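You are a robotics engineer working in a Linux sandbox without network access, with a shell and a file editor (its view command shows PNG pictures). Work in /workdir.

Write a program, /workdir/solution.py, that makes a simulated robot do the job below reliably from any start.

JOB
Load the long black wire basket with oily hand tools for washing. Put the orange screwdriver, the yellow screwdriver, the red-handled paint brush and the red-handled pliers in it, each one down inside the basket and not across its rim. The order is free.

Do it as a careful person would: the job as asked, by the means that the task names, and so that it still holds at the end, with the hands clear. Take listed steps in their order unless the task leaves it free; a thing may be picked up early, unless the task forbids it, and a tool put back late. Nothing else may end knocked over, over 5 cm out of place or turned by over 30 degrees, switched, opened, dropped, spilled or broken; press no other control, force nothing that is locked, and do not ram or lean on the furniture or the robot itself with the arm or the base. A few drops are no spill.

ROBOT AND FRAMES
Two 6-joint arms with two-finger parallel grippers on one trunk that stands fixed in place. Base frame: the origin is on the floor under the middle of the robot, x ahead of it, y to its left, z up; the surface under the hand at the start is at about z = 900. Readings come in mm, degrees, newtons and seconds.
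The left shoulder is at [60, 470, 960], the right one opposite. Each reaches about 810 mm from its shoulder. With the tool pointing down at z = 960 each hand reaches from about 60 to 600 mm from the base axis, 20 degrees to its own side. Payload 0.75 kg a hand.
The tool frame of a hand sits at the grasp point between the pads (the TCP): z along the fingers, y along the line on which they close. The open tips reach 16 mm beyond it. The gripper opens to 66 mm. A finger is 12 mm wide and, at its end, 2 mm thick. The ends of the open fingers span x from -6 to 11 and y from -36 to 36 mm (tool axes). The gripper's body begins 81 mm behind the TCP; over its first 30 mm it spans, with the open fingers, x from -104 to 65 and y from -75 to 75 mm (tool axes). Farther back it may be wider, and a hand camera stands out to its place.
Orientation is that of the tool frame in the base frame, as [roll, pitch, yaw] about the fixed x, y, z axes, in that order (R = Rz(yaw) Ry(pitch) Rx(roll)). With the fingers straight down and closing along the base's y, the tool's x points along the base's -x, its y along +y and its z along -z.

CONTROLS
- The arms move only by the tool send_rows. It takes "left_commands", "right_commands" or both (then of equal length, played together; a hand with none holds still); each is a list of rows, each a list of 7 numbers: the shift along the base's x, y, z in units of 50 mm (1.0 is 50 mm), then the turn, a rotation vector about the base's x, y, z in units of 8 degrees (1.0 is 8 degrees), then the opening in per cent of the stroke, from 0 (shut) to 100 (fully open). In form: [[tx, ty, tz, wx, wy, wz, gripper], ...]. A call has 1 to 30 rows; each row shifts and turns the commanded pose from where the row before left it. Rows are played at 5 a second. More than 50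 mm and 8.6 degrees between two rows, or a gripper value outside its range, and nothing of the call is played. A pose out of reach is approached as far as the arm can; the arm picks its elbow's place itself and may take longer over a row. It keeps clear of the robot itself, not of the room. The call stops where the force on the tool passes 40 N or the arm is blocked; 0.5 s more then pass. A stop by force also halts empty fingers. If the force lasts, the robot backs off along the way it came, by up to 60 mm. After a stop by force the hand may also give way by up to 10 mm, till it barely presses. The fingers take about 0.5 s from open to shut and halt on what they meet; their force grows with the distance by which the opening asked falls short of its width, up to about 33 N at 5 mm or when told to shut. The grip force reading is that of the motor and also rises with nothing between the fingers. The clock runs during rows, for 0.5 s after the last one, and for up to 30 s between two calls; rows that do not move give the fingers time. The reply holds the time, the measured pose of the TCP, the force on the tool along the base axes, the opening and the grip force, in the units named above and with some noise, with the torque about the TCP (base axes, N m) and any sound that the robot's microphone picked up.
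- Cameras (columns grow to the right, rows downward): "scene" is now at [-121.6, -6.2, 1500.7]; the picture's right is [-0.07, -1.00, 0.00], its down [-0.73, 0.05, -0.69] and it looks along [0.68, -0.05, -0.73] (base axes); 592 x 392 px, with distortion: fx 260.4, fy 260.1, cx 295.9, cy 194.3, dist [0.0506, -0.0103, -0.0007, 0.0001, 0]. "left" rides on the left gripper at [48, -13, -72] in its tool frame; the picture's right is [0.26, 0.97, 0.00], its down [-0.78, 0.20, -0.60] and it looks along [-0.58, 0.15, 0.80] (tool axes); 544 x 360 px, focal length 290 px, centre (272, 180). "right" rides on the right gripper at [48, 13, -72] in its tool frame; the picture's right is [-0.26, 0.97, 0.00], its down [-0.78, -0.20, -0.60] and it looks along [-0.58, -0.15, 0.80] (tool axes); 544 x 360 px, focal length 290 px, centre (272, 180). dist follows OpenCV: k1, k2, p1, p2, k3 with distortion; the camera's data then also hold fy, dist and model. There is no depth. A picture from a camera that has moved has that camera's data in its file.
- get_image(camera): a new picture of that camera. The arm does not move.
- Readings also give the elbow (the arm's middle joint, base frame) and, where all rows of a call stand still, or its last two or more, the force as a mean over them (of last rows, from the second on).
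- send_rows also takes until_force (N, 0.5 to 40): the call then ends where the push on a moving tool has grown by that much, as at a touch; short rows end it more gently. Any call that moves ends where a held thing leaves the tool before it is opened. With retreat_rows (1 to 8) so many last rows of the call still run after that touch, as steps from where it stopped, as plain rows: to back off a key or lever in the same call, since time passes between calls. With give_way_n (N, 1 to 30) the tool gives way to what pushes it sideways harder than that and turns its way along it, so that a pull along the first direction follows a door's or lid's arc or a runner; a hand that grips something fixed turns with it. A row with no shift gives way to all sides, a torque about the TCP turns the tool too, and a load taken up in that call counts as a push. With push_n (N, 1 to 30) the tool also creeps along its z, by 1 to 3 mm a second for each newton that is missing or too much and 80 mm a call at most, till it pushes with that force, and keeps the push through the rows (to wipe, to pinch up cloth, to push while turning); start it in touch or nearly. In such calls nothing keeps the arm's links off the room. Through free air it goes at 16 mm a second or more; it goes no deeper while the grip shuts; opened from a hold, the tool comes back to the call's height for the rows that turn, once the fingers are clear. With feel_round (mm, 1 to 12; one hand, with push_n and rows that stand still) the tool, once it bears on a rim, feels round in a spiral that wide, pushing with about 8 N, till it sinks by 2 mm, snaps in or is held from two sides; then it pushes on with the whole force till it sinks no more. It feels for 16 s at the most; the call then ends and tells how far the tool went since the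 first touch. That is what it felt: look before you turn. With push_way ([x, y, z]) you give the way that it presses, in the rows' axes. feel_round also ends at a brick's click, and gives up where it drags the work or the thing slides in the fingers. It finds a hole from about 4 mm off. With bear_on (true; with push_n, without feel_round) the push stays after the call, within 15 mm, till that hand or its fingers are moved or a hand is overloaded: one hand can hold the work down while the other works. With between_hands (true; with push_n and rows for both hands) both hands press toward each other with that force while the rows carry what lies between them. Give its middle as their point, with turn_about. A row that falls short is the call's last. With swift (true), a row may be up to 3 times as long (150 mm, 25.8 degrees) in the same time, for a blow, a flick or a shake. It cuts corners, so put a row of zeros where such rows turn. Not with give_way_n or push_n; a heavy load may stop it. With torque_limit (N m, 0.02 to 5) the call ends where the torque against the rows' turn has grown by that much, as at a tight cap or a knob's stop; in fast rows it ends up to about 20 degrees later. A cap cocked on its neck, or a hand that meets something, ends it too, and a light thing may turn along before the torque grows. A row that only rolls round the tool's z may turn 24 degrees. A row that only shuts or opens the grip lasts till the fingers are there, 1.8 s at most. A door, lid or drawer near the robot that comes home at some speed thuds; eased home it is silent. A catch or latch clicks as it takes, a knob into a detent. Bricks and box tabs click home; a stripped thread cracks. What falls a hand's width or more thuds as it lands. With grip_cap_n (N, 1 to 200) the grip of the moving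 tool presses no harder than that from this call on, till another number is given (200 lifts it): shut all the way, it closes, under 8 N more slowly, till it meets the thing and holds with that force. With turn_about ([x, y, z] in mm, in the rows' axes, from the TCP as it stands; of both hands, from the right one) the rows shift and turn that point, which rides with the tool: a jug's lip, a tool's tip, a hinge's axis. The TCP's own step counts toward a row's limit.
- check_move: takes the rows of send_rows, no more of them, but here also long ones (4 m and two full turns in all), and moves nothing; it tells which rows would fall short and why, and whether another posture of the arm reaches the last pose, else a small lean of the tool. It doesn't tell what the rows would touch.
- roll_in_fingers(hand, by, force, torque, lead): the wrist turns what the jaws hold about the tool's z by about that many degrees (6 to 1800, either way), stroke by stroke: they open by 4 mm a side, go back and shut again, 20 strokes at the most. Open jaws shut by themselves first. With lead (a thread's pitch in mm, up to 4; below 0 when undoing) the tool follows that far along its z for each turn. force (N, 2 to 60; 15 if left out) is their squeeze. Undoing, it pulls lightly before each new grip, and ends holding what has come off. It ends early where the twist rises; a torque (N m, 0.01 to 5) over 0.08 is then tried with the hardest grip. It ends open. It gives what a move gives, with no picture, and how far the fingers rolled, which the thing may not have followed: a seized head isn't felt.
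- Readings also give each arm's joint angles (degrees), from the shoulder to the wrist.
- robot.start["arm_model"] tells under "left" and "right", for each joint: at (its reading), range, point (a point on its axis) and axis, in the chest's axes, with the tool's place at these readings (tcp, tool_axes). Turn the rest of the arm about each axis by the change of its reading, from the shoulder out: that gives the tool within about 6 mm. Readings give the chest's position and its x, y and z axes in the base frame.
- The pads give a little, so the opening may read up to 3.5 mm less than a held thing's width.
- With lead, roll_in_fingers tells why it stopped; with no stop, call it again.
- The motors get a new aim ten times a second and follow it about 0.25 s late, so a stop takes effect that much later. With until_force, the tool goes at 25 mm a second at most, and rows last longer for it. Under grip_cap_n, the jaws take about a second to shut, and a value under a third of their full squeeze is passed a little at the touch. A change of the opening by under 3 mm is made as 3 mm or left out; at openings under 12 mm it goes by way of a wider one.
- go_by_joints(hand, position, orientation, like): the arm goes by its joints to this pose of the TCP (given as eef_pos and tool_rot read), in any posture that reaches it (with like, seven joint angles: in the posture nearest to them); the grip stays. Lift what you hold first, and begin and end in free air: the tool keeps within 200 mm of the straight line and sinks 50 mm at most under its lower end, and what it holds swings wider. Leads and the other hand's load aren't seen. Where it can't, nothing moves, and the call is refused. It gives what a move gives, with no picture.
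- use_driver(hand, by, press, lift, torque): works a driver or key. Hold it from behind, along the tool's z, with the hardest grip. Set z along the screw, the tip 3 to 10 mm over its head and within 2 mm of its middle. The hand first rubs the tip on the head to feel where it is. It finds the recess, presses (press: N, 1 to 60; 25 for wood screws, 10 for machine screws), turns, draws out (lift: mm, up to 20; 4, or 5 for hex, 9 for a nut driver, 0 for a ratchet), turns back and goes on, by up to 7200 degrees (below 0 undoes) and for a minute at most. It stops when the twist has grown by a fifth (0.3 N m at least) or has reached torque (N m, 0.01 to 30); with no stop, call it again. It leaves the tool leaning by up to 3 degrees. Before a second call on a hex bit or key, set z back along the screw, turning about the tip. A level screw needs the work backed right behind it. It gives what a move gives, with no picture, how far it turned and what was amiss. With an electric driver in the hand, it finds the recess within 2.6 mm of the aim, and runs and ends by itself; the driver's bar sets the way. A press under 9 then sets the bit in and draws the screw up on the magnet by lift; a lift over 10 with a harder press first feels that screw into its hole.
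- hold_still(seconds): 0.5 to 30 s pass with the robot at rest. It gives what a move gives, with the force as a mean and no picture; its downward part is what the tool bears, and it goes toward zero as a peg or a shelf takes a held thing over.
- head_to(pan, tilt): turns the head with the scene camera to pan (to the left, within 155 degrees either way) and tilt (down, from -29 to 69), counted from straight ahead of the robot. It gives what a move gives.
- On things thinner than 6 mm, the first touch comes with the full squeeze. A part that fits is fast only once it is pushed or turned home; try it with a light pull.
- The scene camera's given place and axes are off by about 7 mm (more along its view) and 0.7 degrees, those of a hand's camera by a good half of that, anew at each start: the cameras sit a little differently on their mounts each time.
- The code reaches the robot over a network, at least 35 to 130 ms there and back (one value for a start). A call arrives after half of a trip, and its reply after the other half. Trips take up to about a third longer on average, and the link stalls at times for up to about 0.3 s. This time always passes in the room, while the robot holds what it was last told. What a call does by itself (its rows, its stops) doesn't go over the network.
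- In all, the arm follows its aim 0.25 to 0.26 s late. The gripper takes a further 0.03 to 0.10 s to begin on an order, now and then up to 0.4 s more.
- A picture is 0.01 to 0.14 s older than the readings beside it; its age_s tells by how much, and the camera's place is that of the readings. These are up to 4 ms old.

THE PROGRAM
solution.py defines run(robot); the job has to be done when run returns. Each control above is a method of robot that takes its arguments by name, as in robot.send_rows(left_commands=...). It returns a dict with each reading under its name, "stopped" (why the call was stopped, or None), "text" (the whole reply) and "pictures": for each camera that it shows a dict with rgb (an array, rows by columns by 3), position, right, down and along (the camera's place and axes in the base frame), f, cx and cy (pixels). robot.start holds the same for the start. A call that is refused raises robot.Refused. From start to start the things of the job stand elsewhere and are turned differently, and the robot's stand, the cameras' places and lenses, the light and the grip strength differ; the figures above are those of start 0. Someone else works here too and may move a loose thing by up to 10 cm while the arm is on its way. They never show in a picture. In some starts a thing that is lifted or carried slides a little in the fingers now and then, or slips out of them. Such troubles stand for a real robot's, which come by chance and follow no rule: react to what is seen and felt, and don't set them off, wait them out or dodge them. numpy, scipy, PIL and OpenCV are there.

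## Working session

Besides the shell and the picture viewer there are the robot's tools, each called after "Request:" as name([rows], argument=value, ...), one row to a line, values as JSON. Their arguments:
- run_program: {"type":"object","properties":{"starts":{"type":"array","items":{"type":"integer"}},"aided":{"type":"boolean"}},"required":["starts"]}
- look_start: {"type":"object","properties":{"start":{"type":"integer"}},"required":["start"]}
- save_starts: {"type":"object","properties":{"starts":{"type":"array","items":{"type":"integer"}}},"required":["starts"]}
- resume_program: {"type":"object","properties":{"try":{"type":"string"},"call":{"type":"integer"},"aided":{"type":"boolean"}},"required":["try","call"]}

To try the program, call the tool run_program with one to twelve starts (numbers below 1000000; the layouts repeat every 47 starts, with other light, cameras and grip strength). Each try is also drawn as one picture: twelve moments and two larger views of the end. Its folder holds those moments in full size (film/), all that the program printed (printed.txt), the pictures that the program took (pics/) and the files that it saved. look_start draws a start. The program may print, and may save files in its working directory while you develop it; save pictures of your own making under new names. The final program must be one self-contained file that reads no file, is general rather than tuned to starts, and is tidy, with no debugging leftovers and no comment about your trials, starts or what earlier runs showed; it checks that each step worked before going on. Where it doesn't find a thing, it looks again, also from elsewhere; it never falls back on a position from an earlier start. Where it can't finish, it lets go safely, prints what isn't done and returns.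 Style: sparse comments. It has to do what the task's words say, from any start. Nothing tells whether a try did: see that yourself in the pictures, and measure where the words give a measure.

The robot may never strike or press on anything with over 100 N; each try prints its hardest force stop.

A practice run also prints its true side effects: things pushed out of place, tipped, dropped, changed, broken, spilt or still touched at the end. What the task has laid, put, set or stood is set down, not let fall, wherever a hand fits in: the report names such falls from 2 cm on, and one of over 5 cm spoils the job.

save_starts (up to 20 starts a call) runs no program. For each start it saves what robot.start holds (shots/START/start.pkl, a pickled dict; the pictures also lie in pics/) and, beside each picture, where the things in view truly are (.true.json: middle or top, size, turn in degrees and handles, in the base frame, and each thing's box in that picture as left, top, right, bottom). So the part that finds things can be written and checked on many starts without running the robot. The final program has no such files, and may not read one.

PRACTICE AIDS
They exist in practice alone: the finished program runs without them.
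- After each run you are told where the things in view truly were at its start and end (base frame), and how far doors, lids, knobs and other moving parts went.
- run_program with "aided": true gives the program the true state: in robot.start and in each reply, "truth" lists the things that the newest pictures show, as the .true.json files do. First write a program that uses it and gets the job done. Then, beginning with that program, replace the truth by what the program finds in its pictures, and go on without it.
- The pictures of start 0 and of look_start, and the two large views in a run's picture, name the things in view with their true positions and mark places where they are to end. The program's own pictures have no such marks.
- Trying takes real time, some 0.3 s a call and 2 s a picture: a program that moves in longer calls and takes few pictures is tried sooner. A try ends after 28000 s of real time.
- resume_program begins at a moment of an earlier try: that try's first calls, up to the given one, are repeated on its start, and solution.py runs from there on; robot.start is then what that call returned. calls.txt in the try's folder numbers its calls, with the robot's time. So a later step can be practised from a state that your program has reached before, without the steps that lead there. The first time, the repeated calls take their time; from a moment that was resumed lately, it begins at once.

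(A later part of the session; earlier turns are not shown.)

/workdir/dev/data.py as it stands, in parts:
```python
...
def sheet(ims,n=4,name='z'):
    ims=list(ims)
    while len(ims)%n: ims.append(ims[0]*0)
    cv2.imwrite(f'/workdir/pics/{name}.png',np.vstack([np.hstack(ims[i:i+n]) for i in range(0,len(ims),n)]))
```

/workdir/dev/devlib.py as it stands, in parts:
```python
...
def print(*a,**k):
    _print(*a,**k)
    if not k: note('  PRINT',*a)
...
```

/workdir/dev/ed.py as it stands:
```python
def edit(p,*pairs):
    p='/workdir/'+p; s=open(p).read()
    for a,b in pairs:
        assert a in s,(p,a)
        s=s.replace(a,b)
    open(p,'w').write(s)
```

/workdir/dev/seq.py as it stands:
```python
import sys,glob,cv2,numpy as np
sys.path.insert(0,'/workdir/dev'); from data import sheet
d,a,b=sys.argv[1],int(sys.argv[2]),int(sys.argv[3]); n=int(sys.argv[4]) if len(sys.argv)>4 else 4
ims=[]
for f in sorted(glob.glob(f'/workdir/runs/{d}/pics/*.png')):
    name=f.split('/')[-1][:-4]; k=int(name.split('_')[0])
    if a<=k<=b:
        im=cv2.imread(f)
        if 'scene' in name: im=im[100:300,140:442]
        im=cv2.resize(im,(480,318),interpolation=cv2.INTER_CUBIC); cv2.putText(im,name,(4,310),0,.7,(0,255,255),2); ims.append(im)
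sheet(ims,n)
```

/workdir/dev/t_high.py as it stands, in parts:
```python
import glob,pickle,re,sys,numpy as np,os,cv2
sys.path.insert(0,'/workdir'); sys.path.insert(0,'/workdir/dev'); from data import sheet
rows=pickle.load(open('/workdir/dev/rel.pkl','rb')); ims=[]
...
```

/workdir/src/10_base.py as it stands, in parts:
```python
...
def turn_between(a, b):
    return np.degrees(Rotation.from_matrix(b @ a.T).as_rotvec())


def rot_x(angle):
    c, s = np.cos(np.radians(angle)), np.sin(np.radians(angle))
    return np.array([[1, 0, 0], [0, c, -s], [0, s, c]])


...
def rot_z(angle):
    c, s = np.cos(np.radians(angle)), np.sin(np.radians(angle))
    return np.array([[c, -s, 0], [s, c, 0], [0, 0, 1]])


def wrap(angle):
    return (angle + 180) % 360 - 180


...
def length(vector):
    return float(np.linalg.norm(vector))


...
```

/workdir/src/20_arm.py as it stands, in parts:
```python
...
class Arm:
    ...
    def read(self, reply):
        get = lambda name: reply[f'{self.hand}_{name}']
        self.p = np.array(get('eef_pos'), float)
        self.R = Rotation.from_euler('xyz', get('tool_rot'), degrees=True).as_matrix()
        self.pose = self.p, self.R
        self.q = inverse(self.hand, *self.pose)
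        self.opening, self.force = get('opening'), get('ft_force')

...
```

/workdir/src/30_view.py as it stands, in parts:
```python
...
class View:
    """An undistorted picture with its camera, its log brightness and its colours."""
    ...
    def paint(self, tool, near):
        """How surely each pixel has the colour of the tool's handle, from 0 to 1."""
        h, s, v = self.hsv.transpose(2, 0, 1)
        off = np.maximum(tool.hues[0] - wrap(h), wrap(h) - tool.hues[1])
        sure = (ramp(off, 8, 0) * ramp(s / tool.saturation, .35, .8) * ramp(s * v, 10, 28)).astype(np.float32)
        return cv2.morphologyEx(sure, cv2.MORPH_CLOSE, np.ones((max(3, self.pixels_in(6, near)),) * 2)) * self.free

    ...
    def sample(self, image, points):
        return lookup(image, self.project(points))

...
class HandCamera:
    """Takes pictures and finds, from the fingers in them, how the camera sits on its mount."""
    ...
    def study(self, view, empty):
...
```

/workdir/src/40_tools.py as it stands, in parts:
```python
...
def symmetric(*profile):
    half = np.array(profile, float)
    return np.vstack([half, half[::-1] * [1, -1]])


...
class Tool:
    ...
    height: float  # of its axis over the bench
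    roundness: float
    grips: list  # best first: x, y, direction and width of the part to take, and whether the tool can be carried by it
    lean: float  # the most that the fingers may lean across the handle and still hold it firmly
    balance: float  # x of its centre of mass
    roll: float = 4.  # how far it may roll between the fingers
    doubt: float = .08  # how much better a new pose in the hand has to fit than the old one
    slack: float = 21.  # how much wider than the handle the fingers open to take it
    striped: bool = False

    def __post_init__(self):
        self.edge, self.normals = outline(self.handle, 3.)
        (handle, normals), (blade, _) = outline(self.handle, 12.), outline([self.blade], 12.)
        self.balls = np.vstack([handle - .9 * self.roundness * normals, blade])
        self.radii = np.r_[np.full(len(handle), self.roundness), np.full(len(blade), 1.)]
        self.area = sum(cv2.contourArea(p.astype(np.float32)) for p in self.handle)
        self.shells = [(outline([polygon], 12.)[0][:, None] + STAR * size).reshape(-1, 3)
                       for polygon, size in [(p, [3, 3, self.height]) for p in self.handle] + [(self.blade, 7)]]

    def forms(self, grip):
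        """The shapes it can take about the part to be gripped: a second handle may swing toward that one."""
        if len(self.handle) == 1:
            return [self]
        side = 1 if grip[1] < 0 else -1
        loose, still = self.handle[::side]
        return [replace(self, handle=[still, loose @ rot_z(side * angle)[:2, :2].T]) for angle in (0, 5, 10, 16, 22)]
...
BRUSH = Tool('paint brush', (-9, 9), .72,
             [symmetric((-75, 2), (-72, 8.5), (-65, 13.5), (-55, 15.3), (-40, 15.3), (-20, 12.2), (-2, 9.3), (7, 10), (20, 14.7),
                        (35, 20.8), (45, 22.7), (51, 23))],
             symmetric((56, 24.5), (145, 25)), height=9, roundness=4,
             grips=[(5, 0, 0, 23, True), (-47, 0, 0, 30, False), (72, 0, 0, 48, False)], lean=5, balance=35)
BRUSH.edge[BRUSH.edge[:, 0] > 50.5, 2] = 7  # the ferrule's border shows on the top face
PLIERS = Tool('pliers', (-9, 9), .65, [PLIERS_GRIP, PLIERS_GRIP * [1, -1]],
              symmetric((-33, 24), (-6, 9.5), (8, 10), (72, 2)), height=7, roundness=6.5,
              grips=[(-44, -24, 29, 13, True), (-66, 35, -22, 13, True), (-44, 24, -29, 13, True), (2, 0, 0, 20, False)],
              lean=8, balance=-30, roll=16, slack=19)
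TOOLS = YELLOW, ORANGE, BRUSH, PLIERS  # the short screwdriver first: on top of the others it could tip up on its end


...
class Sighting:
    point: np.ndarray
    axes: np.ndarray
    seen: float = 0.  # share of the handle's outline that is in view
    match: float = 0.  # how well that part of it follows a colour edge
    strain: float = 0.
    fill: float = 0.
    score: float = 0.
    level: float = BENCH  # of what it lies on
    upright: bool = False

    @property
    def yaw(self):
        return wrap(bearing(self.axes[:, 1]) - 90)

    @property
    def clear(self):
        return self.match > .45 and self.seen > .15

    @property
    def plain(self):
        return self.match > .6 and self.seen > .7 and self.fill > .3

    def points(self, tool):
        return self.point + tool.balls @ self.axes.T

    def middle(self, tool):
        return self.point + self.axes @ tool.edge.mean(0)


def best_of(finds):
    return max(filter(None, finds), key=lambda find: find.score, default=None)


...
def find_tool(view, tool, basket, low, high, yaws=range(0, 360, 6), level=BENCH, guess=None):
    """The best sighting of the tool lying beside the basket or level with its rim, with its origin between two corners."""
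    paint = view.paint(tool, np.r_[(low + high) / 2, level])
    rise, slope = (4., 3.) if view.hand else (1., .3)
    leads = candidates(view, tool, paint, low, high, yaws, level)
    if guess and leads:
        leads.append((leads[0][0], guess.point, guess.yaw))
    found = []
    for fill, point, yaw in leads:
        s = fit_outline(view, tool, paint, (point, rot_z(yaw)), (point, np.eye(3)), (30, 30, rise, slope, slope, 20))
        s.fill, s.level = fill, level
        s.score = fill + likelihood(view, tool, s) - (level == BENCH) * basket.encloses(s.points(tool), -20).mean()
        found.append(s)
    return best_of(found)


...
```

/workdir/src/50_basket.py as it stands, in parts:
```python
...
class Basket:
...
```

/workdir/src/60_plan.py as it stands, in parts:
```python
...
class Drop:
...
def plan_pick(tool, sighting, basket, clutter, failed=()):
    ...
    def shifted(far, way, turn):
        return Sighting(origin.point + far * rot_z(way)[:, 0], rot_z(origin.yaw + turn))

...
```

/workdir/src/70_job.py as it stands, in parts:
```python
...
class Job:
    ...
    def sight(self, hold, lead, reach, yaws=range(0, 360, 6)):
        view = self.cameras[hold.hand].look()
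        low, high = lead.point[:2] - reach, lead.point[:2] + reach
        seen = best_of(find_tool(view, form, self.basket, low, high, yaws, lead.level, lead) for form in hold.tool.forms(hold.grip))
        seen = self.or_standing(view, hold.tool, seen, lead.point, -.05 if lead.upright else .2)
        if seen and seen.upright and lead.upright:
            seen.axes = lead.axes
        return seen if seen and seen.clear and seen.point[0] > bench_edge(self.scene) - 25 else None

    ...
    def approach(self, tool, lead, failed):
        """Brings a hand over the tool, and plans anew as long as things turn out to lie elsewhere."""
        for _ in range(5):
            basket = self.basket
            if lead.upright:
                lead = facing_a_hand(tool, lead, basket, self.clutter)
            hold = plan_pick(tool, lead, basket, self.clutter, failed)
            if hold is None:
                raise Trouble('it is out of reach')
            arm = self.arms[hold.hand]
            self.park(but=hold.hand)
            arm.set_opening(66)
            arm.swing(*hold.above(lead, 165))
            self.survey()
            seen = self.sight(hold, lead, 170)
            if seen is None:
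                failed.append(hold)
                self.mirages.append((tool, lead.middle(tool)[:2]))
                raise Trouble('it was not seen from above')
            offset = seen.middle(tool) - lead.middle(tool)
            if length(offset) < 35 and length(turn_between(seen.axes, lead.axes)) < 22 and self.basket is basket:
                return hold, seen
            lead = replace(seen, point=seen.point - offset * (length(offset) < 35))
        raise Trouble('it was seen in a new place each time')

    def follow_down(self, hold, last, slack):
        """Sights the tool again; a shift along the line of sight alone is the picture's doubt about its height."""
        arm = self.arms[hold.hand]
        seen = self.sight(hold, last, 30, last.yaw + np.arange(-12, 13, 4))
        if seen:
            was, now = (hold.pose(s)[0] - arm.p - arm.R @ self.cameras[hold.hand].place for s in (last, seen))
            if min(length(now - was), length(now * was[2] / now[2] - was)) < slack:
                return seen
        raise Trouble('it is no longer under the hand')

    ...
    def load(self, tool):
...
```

View /workdir/pics/z.png

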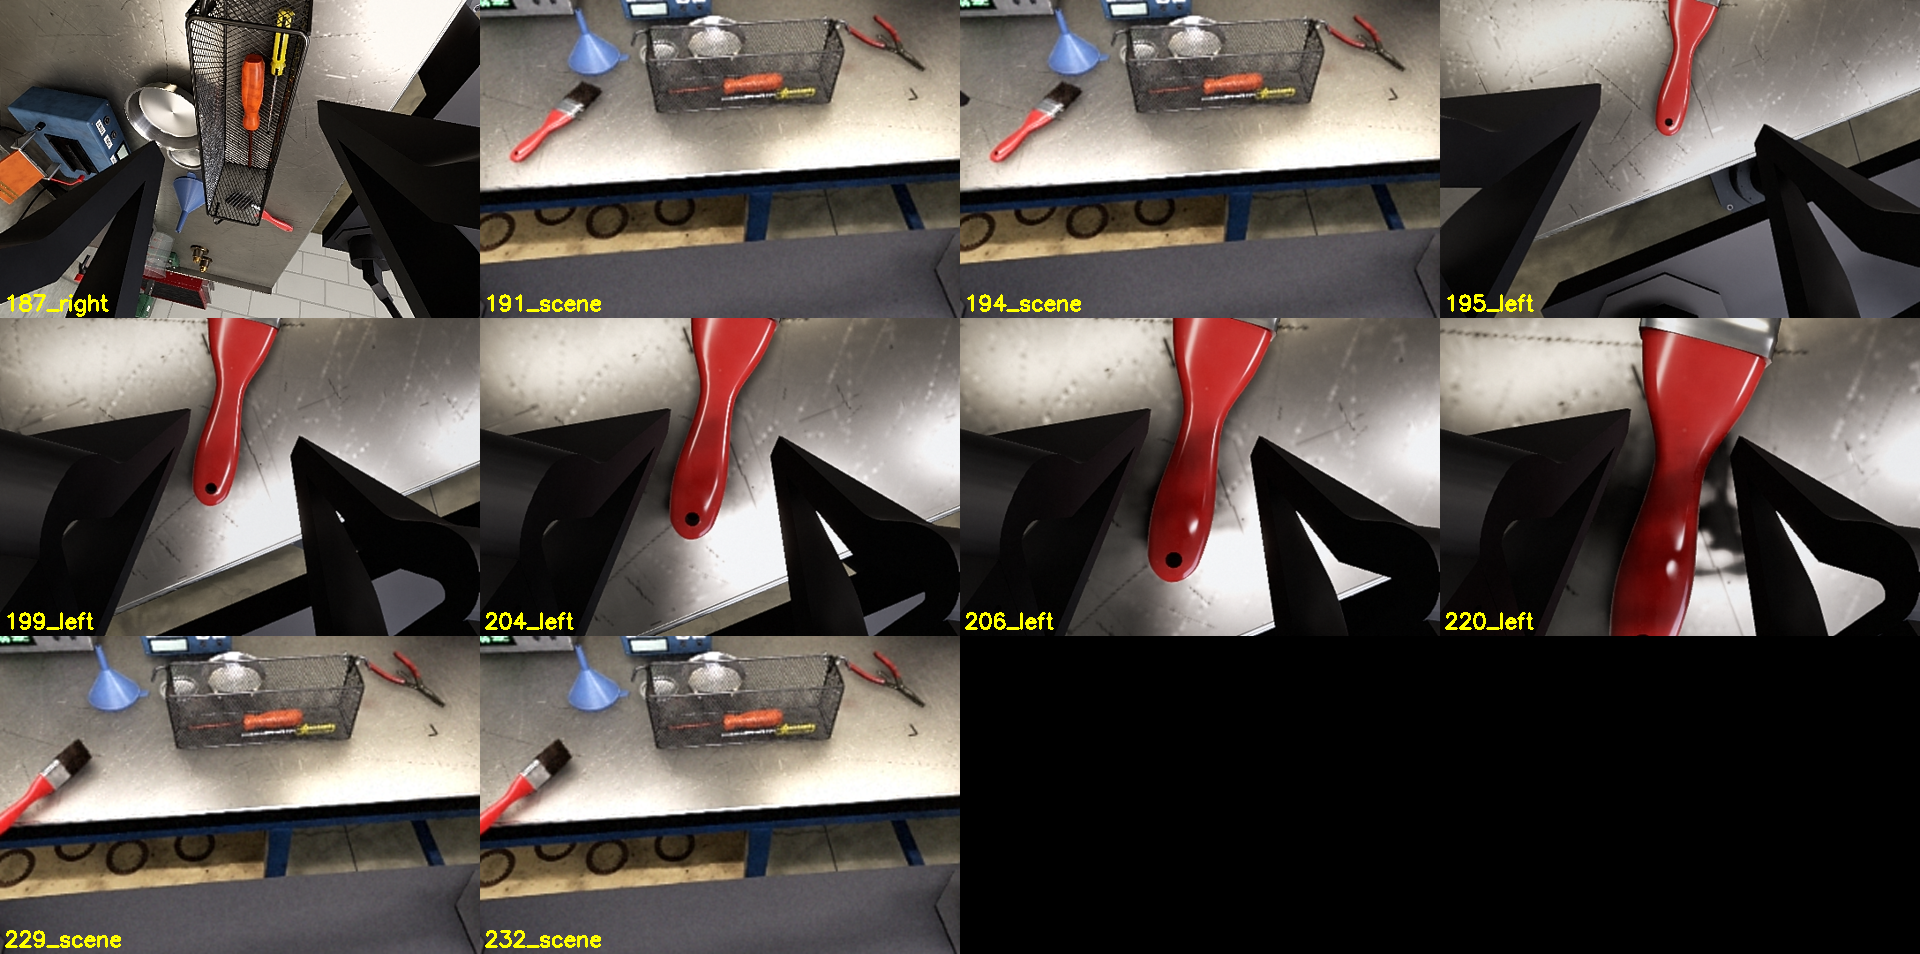

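```bash
cd /workdir; python3 dev/seq.py 052_start266 233 300 4; ls runs/052_start266/pics | grep png | sed -n 54,75p | tr '\n' ' '
```

```text
233_left.png 235_scene.png 239_right.png 242_right.png 249_scene.png 250_left.png 254_scene.png 255_left.png 257_scene.png 261_right.png 264_right.png 271_scene.png 272_left.png 278_scene.png 279_left.png 281_scene.png 285_right.png 288_right.png 295_scene.png 296_left.png 301_scene.png 302_left.png 
```

View /workdir/pics/z.png

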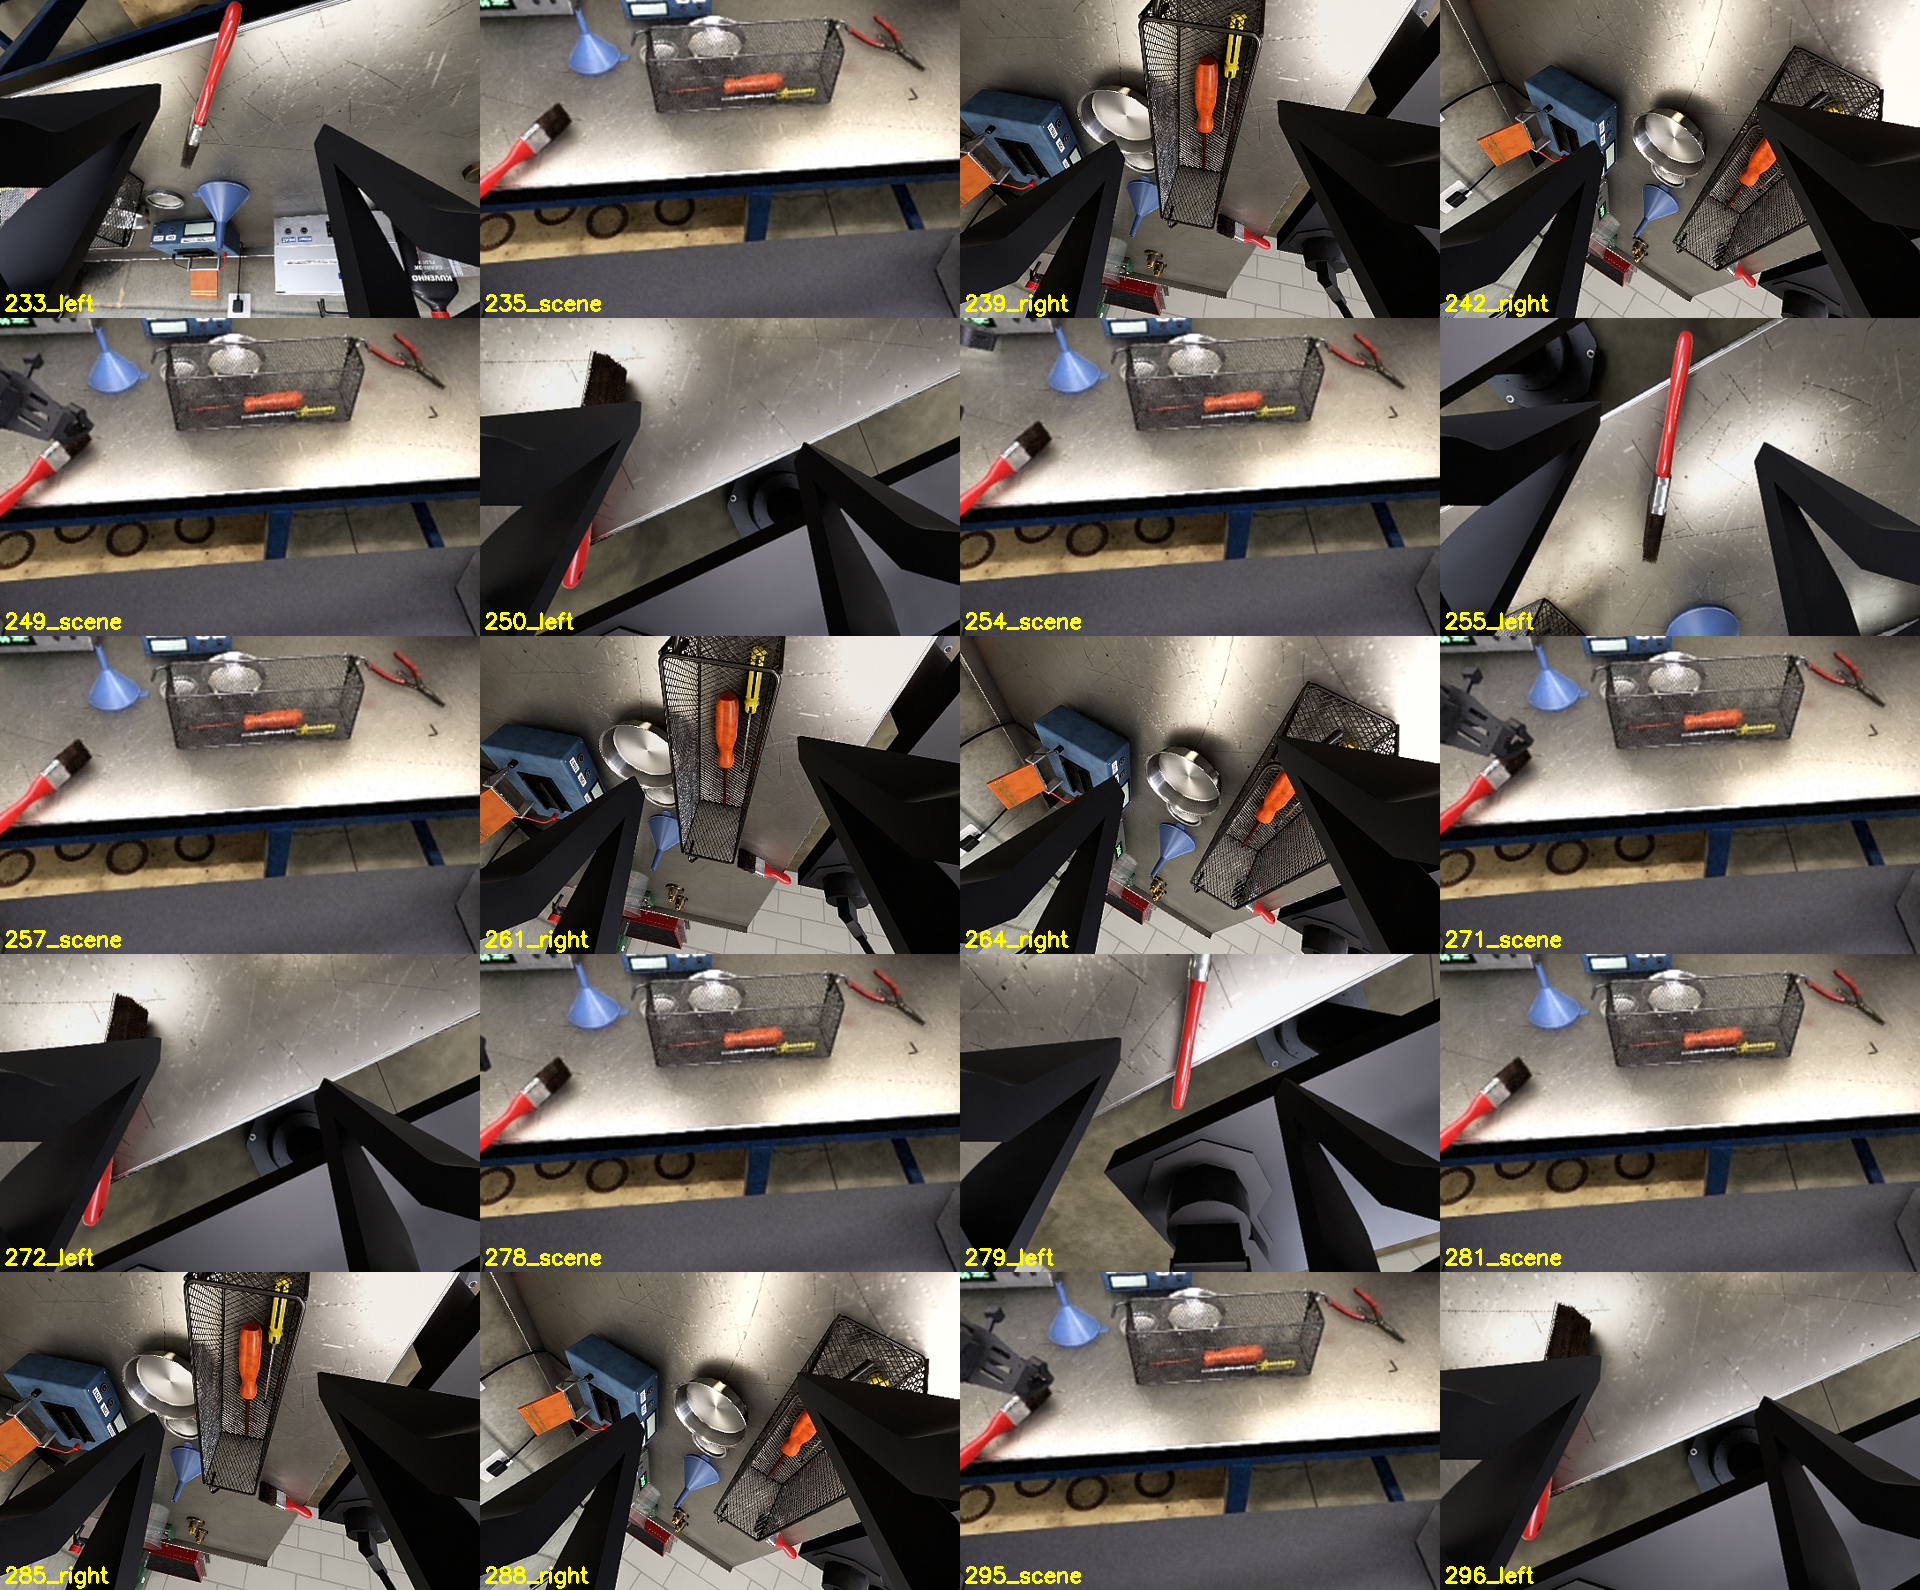

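```bash
cd /workdir; cat src/30_view.py; cat dev/data.py | head -60
```

```text
# ---------------------------------------------------------------- pictures

# Outline of one finger as its hand camera sees it, in tool axes; y counts from the pad.
FINGER = np.array([[14.4, 20.7, -21.6], [7.2, .9, 18.], [-2.5, .4, 16.7], [-19.1, 5., -26.6]])


def lookup(image, uv):
    flat = uv.reshape(-1, uv.shape[-2], 2).clip(-50, 5000).astype(np.float32)
    return cv2.remap(image, flat[..., 0], flat[..., 1], cv2.INTER_LINEAR).reshape(uv.shape[:-1])


class View:
    """An undistorted picture with its camera, its log brightness and its colours."""

    def __init__(self, picture):
        self.f, self.centre = picture['f'], np.array([picture['cx'], picture['cy']])
        self.place = np.array(picture['position'], float)
        self.axes = Rotation.from_matrix(np.array([picture['right'], picture['down'], picture['along']], float).T).as_matrix()
        rgb = np.array(picture['rgb'], np.float32)
        self.free = np.ones(rgb.shape[:2], np.float32)
        self.hand = None  # the pose of the hand that carries the camera
        if 'dist' in picture:
            K = np.array([[self.f, 0, self.centre[0]], [0, picture['fy'], self.centre[1]], [0, 0, 1]])
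            square = K.copy()
            square[1, 1] = self.f
            rgb, self.free = (cv2.undistort(a, K, np.array(picture['dist'], float), None, square) for a in (rgb, self.free))
        self.light = np.log(rgb.mean(2) + 25)
        top = rgb.max(2)
        grey = (top > 60) & (top < 235) & (top - rgb.min(2) < .4 * top)
        if grey.sum() > 500:
            rgb /= np.median(rgb[grey] / rgb[grey].mean(1, keepdims=True), 0)
        self.hsv = cv2.cvtColor(cv2.GaussianBlur(rgb, (0, 0), .6), cv2.COLOR_RGB2HSV)

    def pixels_in(self, size, point):
        return int(size * self.f / length(point - self.place)) | 1

    def paint(self, tool, near):
        """How surely each pixel has the colour of the tool's handle, from 0 to 1."""
        h, s, v = self.hsv.transpose(2, 0, 1)
        off = np.maximum(tool.hues[0] - wrap(h), wrap(h) - tool.hues[1])
        sure = (ramp(off, 8, 0) * ramp(s / tool.saturation, .35, .8) * ramp(s * v, 10, 28)).astype(np.float32)
        return cv2.morphologyEx(sure, cv2.MORPH_CLOSE, np.ones((max(3, self.pixels_in(6, near)),) * 2)) * self.free

    def shifted(self, shift, turn=np.zeros(3), about=np.zeros(3)):
        other = object.__new__(View)
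        T = rotation(turn)
        other.__dict__.update(self.__dict__, axes=T @ self.axes, place=about + shift + T @ (self.place - about))
        return other

    def without(self, points, rim=1):
        other = self.shifted(np.zeros(3))
        other.free = self.free.copy()
        other.cover(other.free, points, 0, rim)
        return other

    def project(self, points):
        c = (points - self.place) @ self.axes
        return c[..., :2] / np.maximum(c[..., 2:], 1e-3) * self.f + self.centre

    def sample(self, image, points):
        return lookup(image, self.project(points))

    def cover(self, image, points, value, rim=1):
        """Paints the convex hull of the points into an image."""
        points = points[(points - self.place) @ self.axes[:, 2] > 20]
        if len(points):
            hull = cv2.convexHull(self.project(points).clip(-3000, 3000).astype(np.int32))
            cv2.fillConvexPoly(image, hull, value)
            cv2.polylines(image, [hull], True, value, rim)


class HandCamera:
    """Takes pictures and finds, from the fingers in them, how the camera sits on its mount."""
    SHIFTS = np.stack(np.meshgrid(*[np.arange(-9, 9.1, .75)] * 2, np.arange(-12, 12.1, 1.5)), -1).reshape(-1, 3)

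    def __init__(self, arm):
        self.arm = arm
        view = View(arm.robot.start['pictures'][arm.hand])
        self.place, self.axes = (view.place - arm.p) @ arm.R, arm.R.T @ view.axes
        self.votes = -.02 * (self.SHIFTS ** 2).sum(1)
        self.first = self.study(view, True)

    def fingers(self):
        return [(FINGER + [0, self.arm.opening / 2, 0]) * [1, side, 1] for side in (-1, 1)]

    def pixels(self, view, points, shift):
        c = (points - self.place - shift) @ self.axes
        return c[..., :2] / c[..., 2:] * view.f + view.centre

    def calibrate(self, view):
        light = cv2.GaussianBlur(view.light, (0, 0), 1.)
        for outline in self.fingers():
            inner = self.pixels(view, outline, 0).mean(0)
            for a, b, n in zip(outline, outline[1:], (12, 5, 12)):
                points = a + np.linspace(.1, .9, n)[:, None] * (b - a)
                uv = self.pixels(view, points, 0)
                out = (uv[-1] - uv[0])[::-1] * [1, -1]
                out *= 1.5 * np.sign(out @ (uv[0] - inner)) / length(out)
                uv = self.pixels(view, points, self.SHIFTS[:, None])
                self.votes += np.clip(lookup(light, uv + out) - lookup(light, uv - out), -.3, .9).sum(1)

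    def look(self, empty=True):
        return self.study(View(self.arm.robot.get_image(camera=self.arm.hand)['pictures'][self.arm.hand]), empty)

    def study(self, view, empty):
        if empty:
            self.calibrate(view)
        shift = self.SHIFTS[self.votes.argmax()]
        for outline in self.fingers():
            uv = self.pixels(view, outline, shift)
            wedge = np.array([uv[1] + 6 * (uv[0] - uv[1]), uv[1], uv[2], uv[2] + 6 * (uv[3] - uv[2])]).astype(np.int32)
            cv2.fillPoly(view.free, [wedge], 0)
            cv2.polylines(view.free, [wedge], True, 0, 9)
        R = view.axes @ self.axes.T
        view.hand = view.place - R @ self.place, R
        return view.shifted(R @ shift)

import pickle,glob,numpy as np,cv2
def pics(run):
    for f in sorted(glob.glob(f'/workdir/runs/{run}_*/log.pkl')):
        s=int(f.split('start')[1].split('/')[0])
        for e in pickle.load(open(f,'rb')):
            if e[0]=='pic': yield (s,)+e[1:]
def sheet(ims,n=4,name='z'):
    ims=list(ims)
    while len(ims)%n: ims.append(ims[0]*0)
    cv2.imwrite(f'/workdir/pics/{name}.png',np.vstack([np.hstack(ims[i:i+n]) for i in range(0,len(ims),n)]))
```

```bash
cd /workdir; cat > dev/t_edge.py <<'E'
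import sys,pickle,glob
sys.path.insert(0,'/workdir/dev'); from data import sheet
exec(''.join(open(f).read() for f in sorted(glob.glob('/workdir/src/*.py'))))
L=pickle.load(open('/workdir/runs/052_start266/log.pkl','rb'))
ims=[]
for e in L:
    if e['kind']=='hand' and e['n'] in (207,228) or (e['kind']=='hand' and e['by']=='sight' and 228<e['n']<330 and e['hand']=='left'):
        v=View(e['pic']); R=e['pose'][1]; v=v.shifted(R@e['shift'])
        m=v.paint(BRUSH,np.array([320,350,920.]))
        xs,ys=np.arange(-170,190,.4),np.arange(-70,70,.4)
        A=rot_z(-39); c=np.array([300,352,932.])
        G=c+np.stack([*np.meshgrid(xs,ys),np.zeros((len(ys),len(xs)))],-1)@A.T
        im=np.stack([v.sample(e['pic']['rgb'][...,k].astype(np.float32),G) for k in (2,1,0)],-1).astype(np.uint8).copy()
        red=v.sample(m,G)>.5
        cols=np.flatnonzero(red.sum(0)>5)
        if len(cols): print(e['n'],'len',(cols[-1]-cols[0])*.4,[round(red[:,k].sum()*.4,1) for k in np.linspace(cols[0],cols[-1],14).astype(int)])
        cv2.putText(im,str(e['n']),(4,30),0,.8,(0,255,255),2); ims.append(im)
sheet(ims[:6],2)
E
python3 dev/t_edge.py
```

```text
207 len 174.4 [np.float64(2.4), np.float64(14.8), np.float64(15.6), np.float64(14.4), np.float64(13.6), np.float64(12.8), np.float64(12.4), np.float64(12.0), np.float64(12.8), np.float64(13.2), np.float64(14.0), np.float64(14.0), np.float64(15.6), np.float64(4.0)]
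228 len 132.0 [np.float64(2.4), np.float64(12.8), np.float64(14.4), np.float64(14.8), np.float64(14.0), np.float64(13.2), np.float64(12.4), np.float64(12.0), np.float64(12.0), np.float64(12.0), np.float64(12.0), np.float64(12.8), np.float64(13.6), np.float64(3.2)]
244 len 66.8 [np.float64(2.8), np.float64(12.8), np.float64(16.4), np.float64(16.4), np.float64(16.0), np.float64(14.4), np.float64(13.6), np.float64(11.6), np.float64(9.2), np.float64(10.4), np.float64(9.6), np.float64(7.6), np.float64(4.8), np.float64(2.4)]
250 len 117.2 [np.float64(3.6), np.float64(12.0), np.float64(11.6), np.float64(12.8), np.float64(12.8), np.float64(13.2), np.float64(11.6), np.float64(11.6), np.float64(11.2), np.float64(10.8), np.float64(11.2), np.float64(11.6), np.float64(12.0), np.float64(2.4)]
266 len 61.2 [np.float64(3.6), np.float64(13.6), np.float64(14.0), np.float64(13.6), np.float64(14.0), np.float64(12.4), np.float64(8.4), np.float64(9.2), np.float64(9.2), np.float64(8.0), np.float64(7.6), np.float64(11.6), np.float64(4.8), np.float64(2.4)]
272 len 140.0 [np.float64(4.0), np.float64(13.6), np.float64(14.4), np.float64(15.2), np.float64(13.2), np.float64(13.6), np.float64(12.8), np.float64(12.4), np.float64(12.0), np.float64(12.4), np.float64(12.8), np.float64(13.2), np.float64(14.0), np.float64(2.4)]
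287 len 20.0 [np.float64(2.8), np.float64(6.4), np.float64(10.8), np.float64(15.6), np.float64(20.0), np.float64(24.8), np.float64(29.2), np.float64(30.0), np.float64(27.6), np.float64(25.2), np.float64(22.0), np.float64(19.2), np.float64(15.6), np.float64(9.2)]
291 len 132.8 [np.float64(5.2), np.float64(24.0), np.float64(25.2), np.float64(25.6), np.float64(24.8), np.float64(30.4), np.float64(18.4), np.float64(17.2), np.float64(24.8), np.float64(34.8), np.float64(29.6), np.float64(32.8), np.float64(27.2), np.float64(6.0)]
295 len 172.0 [np.float64(3.6), np.float64(15.2), np.float64(15.6), np.float64(14.0), np.float64(13.6), np.float64(12.4), np.float64(12.0), np.float64(12.0), np.float64(12.8), np.float64(13.6), np.float64(14.0), np.float64(14.4), np.float64(15.2), np.float64(4.0)]
310 len 68.8 [np.float64(3.2), np.float64(18.0), np.float64(18.4), np.float64(16.8), np.float64(16.0), np.float64(16.4), np.float64(17.6), np.float64(19.6), np.float64(24.0), np.float64(33.6), np.float64(35.2), np.float64(33.6), np.float64(30.4), np.float64(10.0)]
314 len 132.0 [np.float64(2.4), np.float64(12.4), np.float64(14.4), np.float64(14.8), np.float64(14.0), np.float64(13.6), np.float64(12.8), np.float64(12.0), np.float64(12.0), np.float64(12.0), np.float64(12.4), np.float64(12.8), np.float64(14.0), np.float64(4.8)]
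```

View /workdir/pics/z.png

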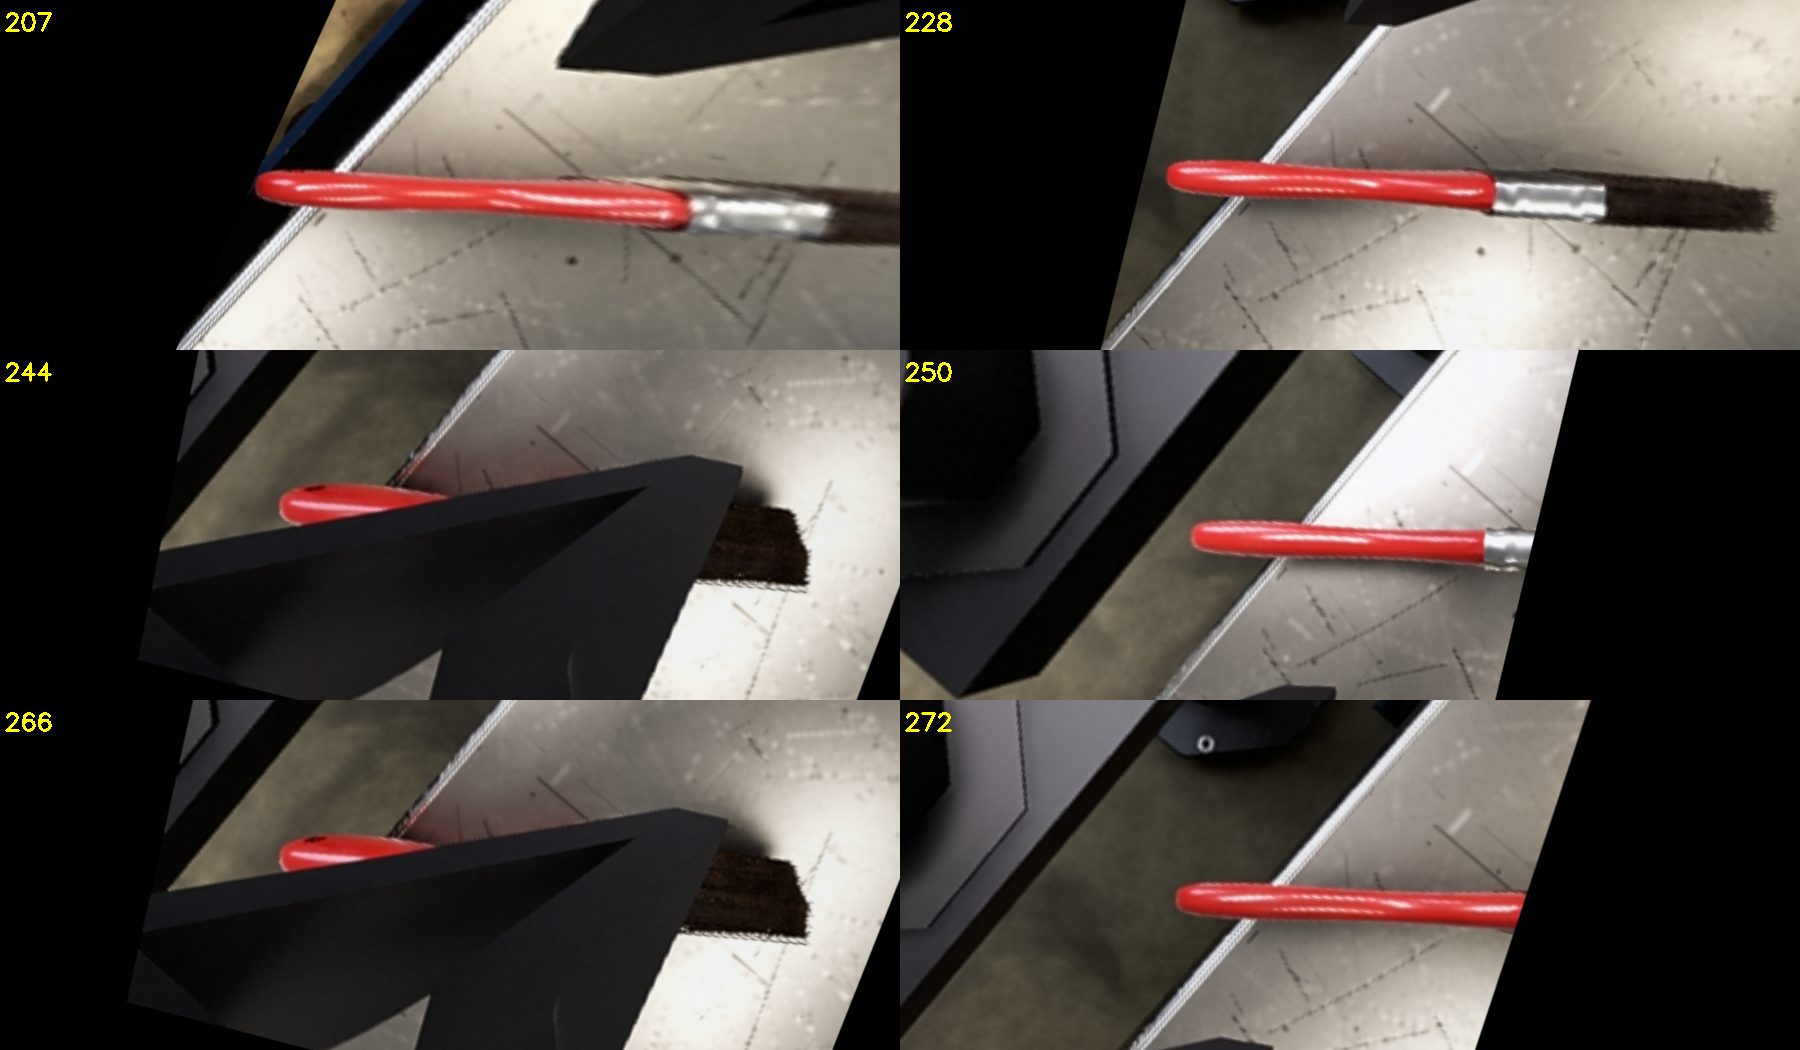

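```bash
cd /workdir; python3 - <<'E'
import sys
sys.path.insert(0,'/workdir/dev')
from ed import edit
edit('src/40_tools.py',
("""    striped: bool = False

""","""    striped: bool = False
    edgewise: bool = False

    def __eq__(self, other):
        return self.name == other.name

    def __hash__(self):
        return hash(self.name)

"""),
("""BRUSH.edge[BRUSH.edge[:, 0] > 50.5, 2] = 7  # the ferrule's border shows on the top face
""","""BRUSH.edge[BRUSH.edge[:, 0] > 50.5, 2] = 7  # the ferrule's border shows on the top face
BRUSH_ON_EDGE = replace(BRUSH, handle=[symmetric((-75, 2), (-71, 5.5), (-60, 7), (-45, 7), (-10, 5.8), (15, 5.8), (51, 6.3))],
                        blade=symmetric((56, 7), (145, 7.5)), height=24, grips=[(25, 0, 0, 13, True)], lean=8, edgewise=True)
BRUSH_ON_EDGE.edge[:, 2] = np.interp(BRUSH_ON_EDGE.edge[:, 0], (-75, -55, 0, 45), (0, 10, 5, 18))
BRUSH_ON_EDGE.balls, BRUSH_ON_EDGE.radii = BRUSH.balls @ rot_x(90), BRUSH.radii
BRUSH_ON_EDGE.shells = [shell @ rot_x(90) for shell in BRUSH.shells]
"""),
("""    upright: bool = False
""","""    upright: bool = False
    edgewise: bool = False
"""),
("""    if guess and leads:
""","""    if guess and leads and guess.edgewise == tool.edgewise:
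"""),
("""        s.fill, s.level = fill, level
""","""        s.fill, s.level, s.edgewise = fill, level, tool.edgewise
"""))
edit('src/70_job.py',
("""        seen = best_of(find_tool(view, form, self.basket, low, high, yaws, lead.level, lead) for form in hold.tool.forms(hold.grip))
""","""        forms = (BRUSH, BRUSH_ON_EDGE) if hold.tool == BRUSH else hold.tool.forms(hold.grip)
        seen = best_of(find_tool(view, form, self.basket, low, high, yaws, lead.level, lead) for form in forms)
"""),
("""            hold = plan_pick(tool, lead, basket, self.clutter, failed)
""","""            hold = plan_pick(BRUSH_ON_EDGE if lead.edgewise else tool, lead, basket, self.clutter, failed)
"""),
("""            if length(offset) < 35 and length(turn_between(seen.axes, lead.axes)) < 22 and self.basket is basket:
""","""            alike = seen.edgewise == lead.edgewise and length(turn_between(seen.axes, lead.axes)) < 22
            if alike and length(offset) < 35 and self.basket is basket:
"""),
("""        if seen:
            was, now""","""        if seen and seen.edgewise == last.edgewise:
            was, now"""))
E
cat > dev/t_edge2.py <<'E'
import sys,pickle,glob
from multiprocessing import Pool
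exec(''.join(open(f).read() for f in sorted(glob.glob('/workdir/src/*.py'))))
def one(f):
    out=[]
    try: L=pickle.load(open(f,'rb'))
    except Exception: return out
    for e in L:
        if not isinstance(e,dict) or e['kind']!='hand' or e.get('by')!='sight' or not e['hold'] or e['hold'][0]!='paint brush' or not e.get('basket'): continue
        t=e['truth'].get('paint brush')
        if not t: continue
        v=View(e['pic']); p,R=e['pose']; cam=object.__new__(HandCamera)
        cam.arm=type('A',(),dict(opening=e['opening']))(); cam.place,cam.axes=(v.place-p)@R,R.T@v.axes
        cam.votes=-((HandCamera.SHIFTS-e['shift'])**2).sum(1); v=cam.study(v,False)
        b=Basket(e['basket'][0],e['basket'][1])
        c=np.array(t['centre'][:2])-35*rot_z(t['yaw'])[:2,0]; high=p[2]>1040; r=170 if high else 40
        ss=[find_tool(v,k,b,c-r,c+r,range(0,360,6) if high else t['yaw']+np.arange(-12,13,4)) for k in (BRUSH,BRUSH_ON_EDGE)]
        out.append((f.split('/')[-2],e['n'],round(p[2]),t['tilt'],[s and (round(s.score,2),round(s.match,2),round(s.seen,2),(s.point-np.r_[c,0]).round().tolist(),round(wrap(s.yaw-t['yaw']))) for s in ss]))
    return out
fs=sorted(glob.glob('/workdir/runs/04[0-9]_*/log.pkl')+glob.glob('/workdir/runs/05*_*/log.pkl'))
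with Pool(6) as P: res=sum(P.map(one,fs),[])
gaps=[]
for r in res:
    a,b=[s[0] if s else -9 for s in r[4]]
    edge=45<r[3]<135
    if edge or (b>a-.35 and b>-9): print(r)
    if not edge and b>-9: gaps.append(a-b)
print(len(res),np.percentile(gaps,[0,1,5,50]))
E
grep -n "class Basket" -A12 src/50_basket.py; nproc; time python3 dev/t_edge2.py 2>&1 | sed 's/np.float64//g; s/np.float32//g' | cut -c1-200
```

```text
8:class Basket:
9-    centre: np.ndarray
10-    yaw: float
11-    score: float = 0.
12-
13-    @property
14-    def axes(self):
15-        return rot_z(self.yaw)
16-
17-    def local(self, points):
18-        return (points - self.centre) @ self.axes
19-
20-    def corners(self, margin=0., heights=(FLOOR, RIM)):
2
('040_start166', 174, 1001, 0, [((1.03), (0.72), (0.81), [-0.0, 7.0, 905.0], -1), ((0.75), (0.47), (0.76), [3.0, 4.0, 925.0], 2)])
('045_start238', 160, 962, 0, [((0.61), (1.0), (0.28), [-4.0, -3.0, 908.0], 3), ((0.29), (0.65), (0.27), [-3.0, -13.0, 924.0], 26)])
('049_start252', 167, 958, 0, [((0.76), (0.99), (0.31), [1.0, -3.0, 911.0], -3), ((0.54), (0.62), (0.3), [-21.0, -2.0, 924.0], -14)])
('051_start260', 203, 1086, 0, [((1.05), (0.69), (1.0), [-1.0, 5.0, 909.0], -3), ((0.85), (0.53), (1.0), [2.0, 5.0, 925.0], -4)])
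('051_start261', 176, 959, 0, [((0.77), (1.0), (0.35), [2.0, 4.0, 909.0], -2), ((0.48), (0.65), (0.34), [0.0, 14.0, 925.0], -6)])
('052_start260', 150, 1085, 0, [((1.04), (0.68), (1.0), [-1.0, 5.0, 909.0], -3), ((0.86), (0.56), (0.97), [2.0, 4.0, 925.0], -4)])
('052_start264', 153, 938, 0, [((1.14), (0.93), (0.67), [1.0, 3.0, 909.0], 0), ((0.83), (0.74), (0.51), [18.0, 1.0, 926.0], -18)])
('052_start266', 207, 1092, 89, [((0.28), (0.3), (1.0), [47.0, -49.0, 909.0], 8), ((1.61), (0.94), (1.0), [17.0, -25.0, 925.0], -177)])
('052_start266', 223, 1084, 89, [None, ((0.39), (1.0), (0.15), [-15.0, -27.0, 924.0], -3)])
('052_start266', 228, 1083, 89, [((0.25), (0.3), (1.0), [1.0, -23.0, 909.0], 7), ((1.79), (1.0), (1.0), [-7.0, -13.0, 927.0], 3)])
('052_start266', 244, 1089, 89, [((0.37), (1.0), (0.14), [-15.0, -6.0, 909.0], 0), ((0.46), (1.0), (0.19), [-15.0, -26.0, 924.0], -2)])
('052_start266', 250, 1082, 89, [((0.14), (0.3), (1.0), [-7.0, -15.0, 910.0], 6), ((1.49), (0.94), (1.0), [-3.0, -12.0, 921.0], 3)])
('052_start266', 266, 1082, 89, [None, ((0.29), (1.0), (0.12), [-16.0, -27.0, 924.0], -4)])
('052_start266', 272, 1092, 89, [((0.32), (0.29), (0.86), [16.0, -26.0, 909.0], 7), ((1.61), (0.97), (0.99), [1.0, -9.0, 925.0], 2)])
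('052_start266', 287, 1092, 89, [((0.4), (0.96), (0.17), [-31.0, -42.0, 909.0], -135), ((0.48), (0.83), (0.24), [-31.0, -67.0, 924.0], -115)])
('052_start266', 291, 1080, 89, [((1.16), (0.67), (1.0), [-19.0, -11.0, 910.0], 2), ((0.72), (0.56), (1.0), [-25.0, -17.0, 925.0], 6)])
('052_start266', 295, 1088, 89, [((0.25), (0.29), (1.0), [43.0, -47.0, 909.0], 9), ((1.63), (0.95), (1.0), [-7.0, -9.0, 925.0], 3)])
('052_start266', 310, 1087, 89, [((0.78), (0.68), (0.6), [-12.0, -14.0, 909.0], -1), ((0.66), (0.65), (0.52), [-22.0, -19.0, 924.0], 9)])
('052_start266', 314, 1083, 89, [((0.25), (0.31), (1.0), [1.0, -23.0, 909.0], 7), ((1.81), (1.0), (0.96), [-8.0, -13.0, 926.0], 3)])
('052_start266', 419, 1085, 89, [None, None])
('052_start266', 435, 1085, 89, [((0.51), (0.94), (0.22), [-31.0, -38.0, 909.0], -138), ((0.45), (0.66), (0.32), [-31.0, -67.0, 924.0], -114)])
('052_start266', 439, 1084, 89, [((1.07), (0.61), (1.0), [-19.0, -12.0, 909.0], 1), ((0.72), (0.56), (1.0), [-24.0, -17.0, 925.0], 6)])
('052_start266', 443, 1089, 89, [((0.45), (0.41), (1.0), [21.0, -33.0, 909.0], -164), ((1.6), (0.9), (1.0), [-1.0, -19.0, 927.0], 4)])
('052_start266', 459, 1085, 89, [None, None])
('052_start266', 475, 1082, 89, [((0.55), (0.89), (0.26), [-32.0, -32.0, 909.0], -143), ((0.42), (0.62), (0.34), [-32.0, -66.0, 924.0], -115)])
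('052_start266', 479, 1091, 89, [((0.92), (0.54), (1.0), [-18.0, -13.0, 909.0], -1), ((0.8), (0.57), (1.0), [-24.0, -16.0, 926.0], 5)])
('052_start266', 483, 1082, 89, [((0.37), (0.33), (1.0), [-3.0, -21.0, 910.0], 5), ((1.78), (0.98), (0.96), [-11.0, -14.0, 927.0], 4)])
('052_start266', 498, 1090, 89, [((0.43), (0.94), (0.19), [-29.0, -45.0, 909.0], -131), ((0.49), (0.81), (0.26), [-31.0, -66.0, 924.0], -115)])
('052_start266', 502, 1088, 89, [((1.1), (0.64), (1.0), [-19.0, -12.0, 910.0], 1), ((0.69), (0.55), (1.0), [-25.0, -17.0, 926.0], 6)])
('052_start266', 506, 1085, 89, [((0.12), (0.29), (1.0), [-5.0, -16.0, 910.0], 7), ((1.56), (0.92), (1.0), [-2.0, -12.0, 922.0], 3)])
('052_start266', 521, 1084, 89, [((0.52), (0.94), (0.23), [-30.0, -34.0, 909.0], -141), ((0.46), (0.67), (0.32), [-30.0, -66.0, 924.0], -115)])
('052_start266', 525, 1084, 89, [((0.91), (0.55), (1.0), [-18.0, -12.0, 909.0], -1), ((0.8), (0.56), (1.0), [-23.0, -15.0, 927.0], 5)])
('052_start266', 529, 1087, 89, [((0.36), (0.37), (1.0), [26.0, -37.0, 909.0], -165), ((1.59), (0.94), (0.89), [-17.0, -4.0, 925.0], 3)])
('052_start266', 544, 1086, 89, [((0.79), (0.68), (0.58), [-12.0, -13.0, 909.0], -1), ((0.66), (0.67), (0.49), [-21.0, -18.0, 924.0], 9)])
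('052_start266', 548, 1085, 89, [((0.25), (0.31), (1.0), [2.0, -24.0, 909.0], 7), ((1.79), (1.0), (0.97), [-7.0, -14.0, 927.0], 3)])
370 [0.18   0.2838 0.469  0.77  ]
real	0m46.806s
user	1m16.380s
sys	0m5.746s
```

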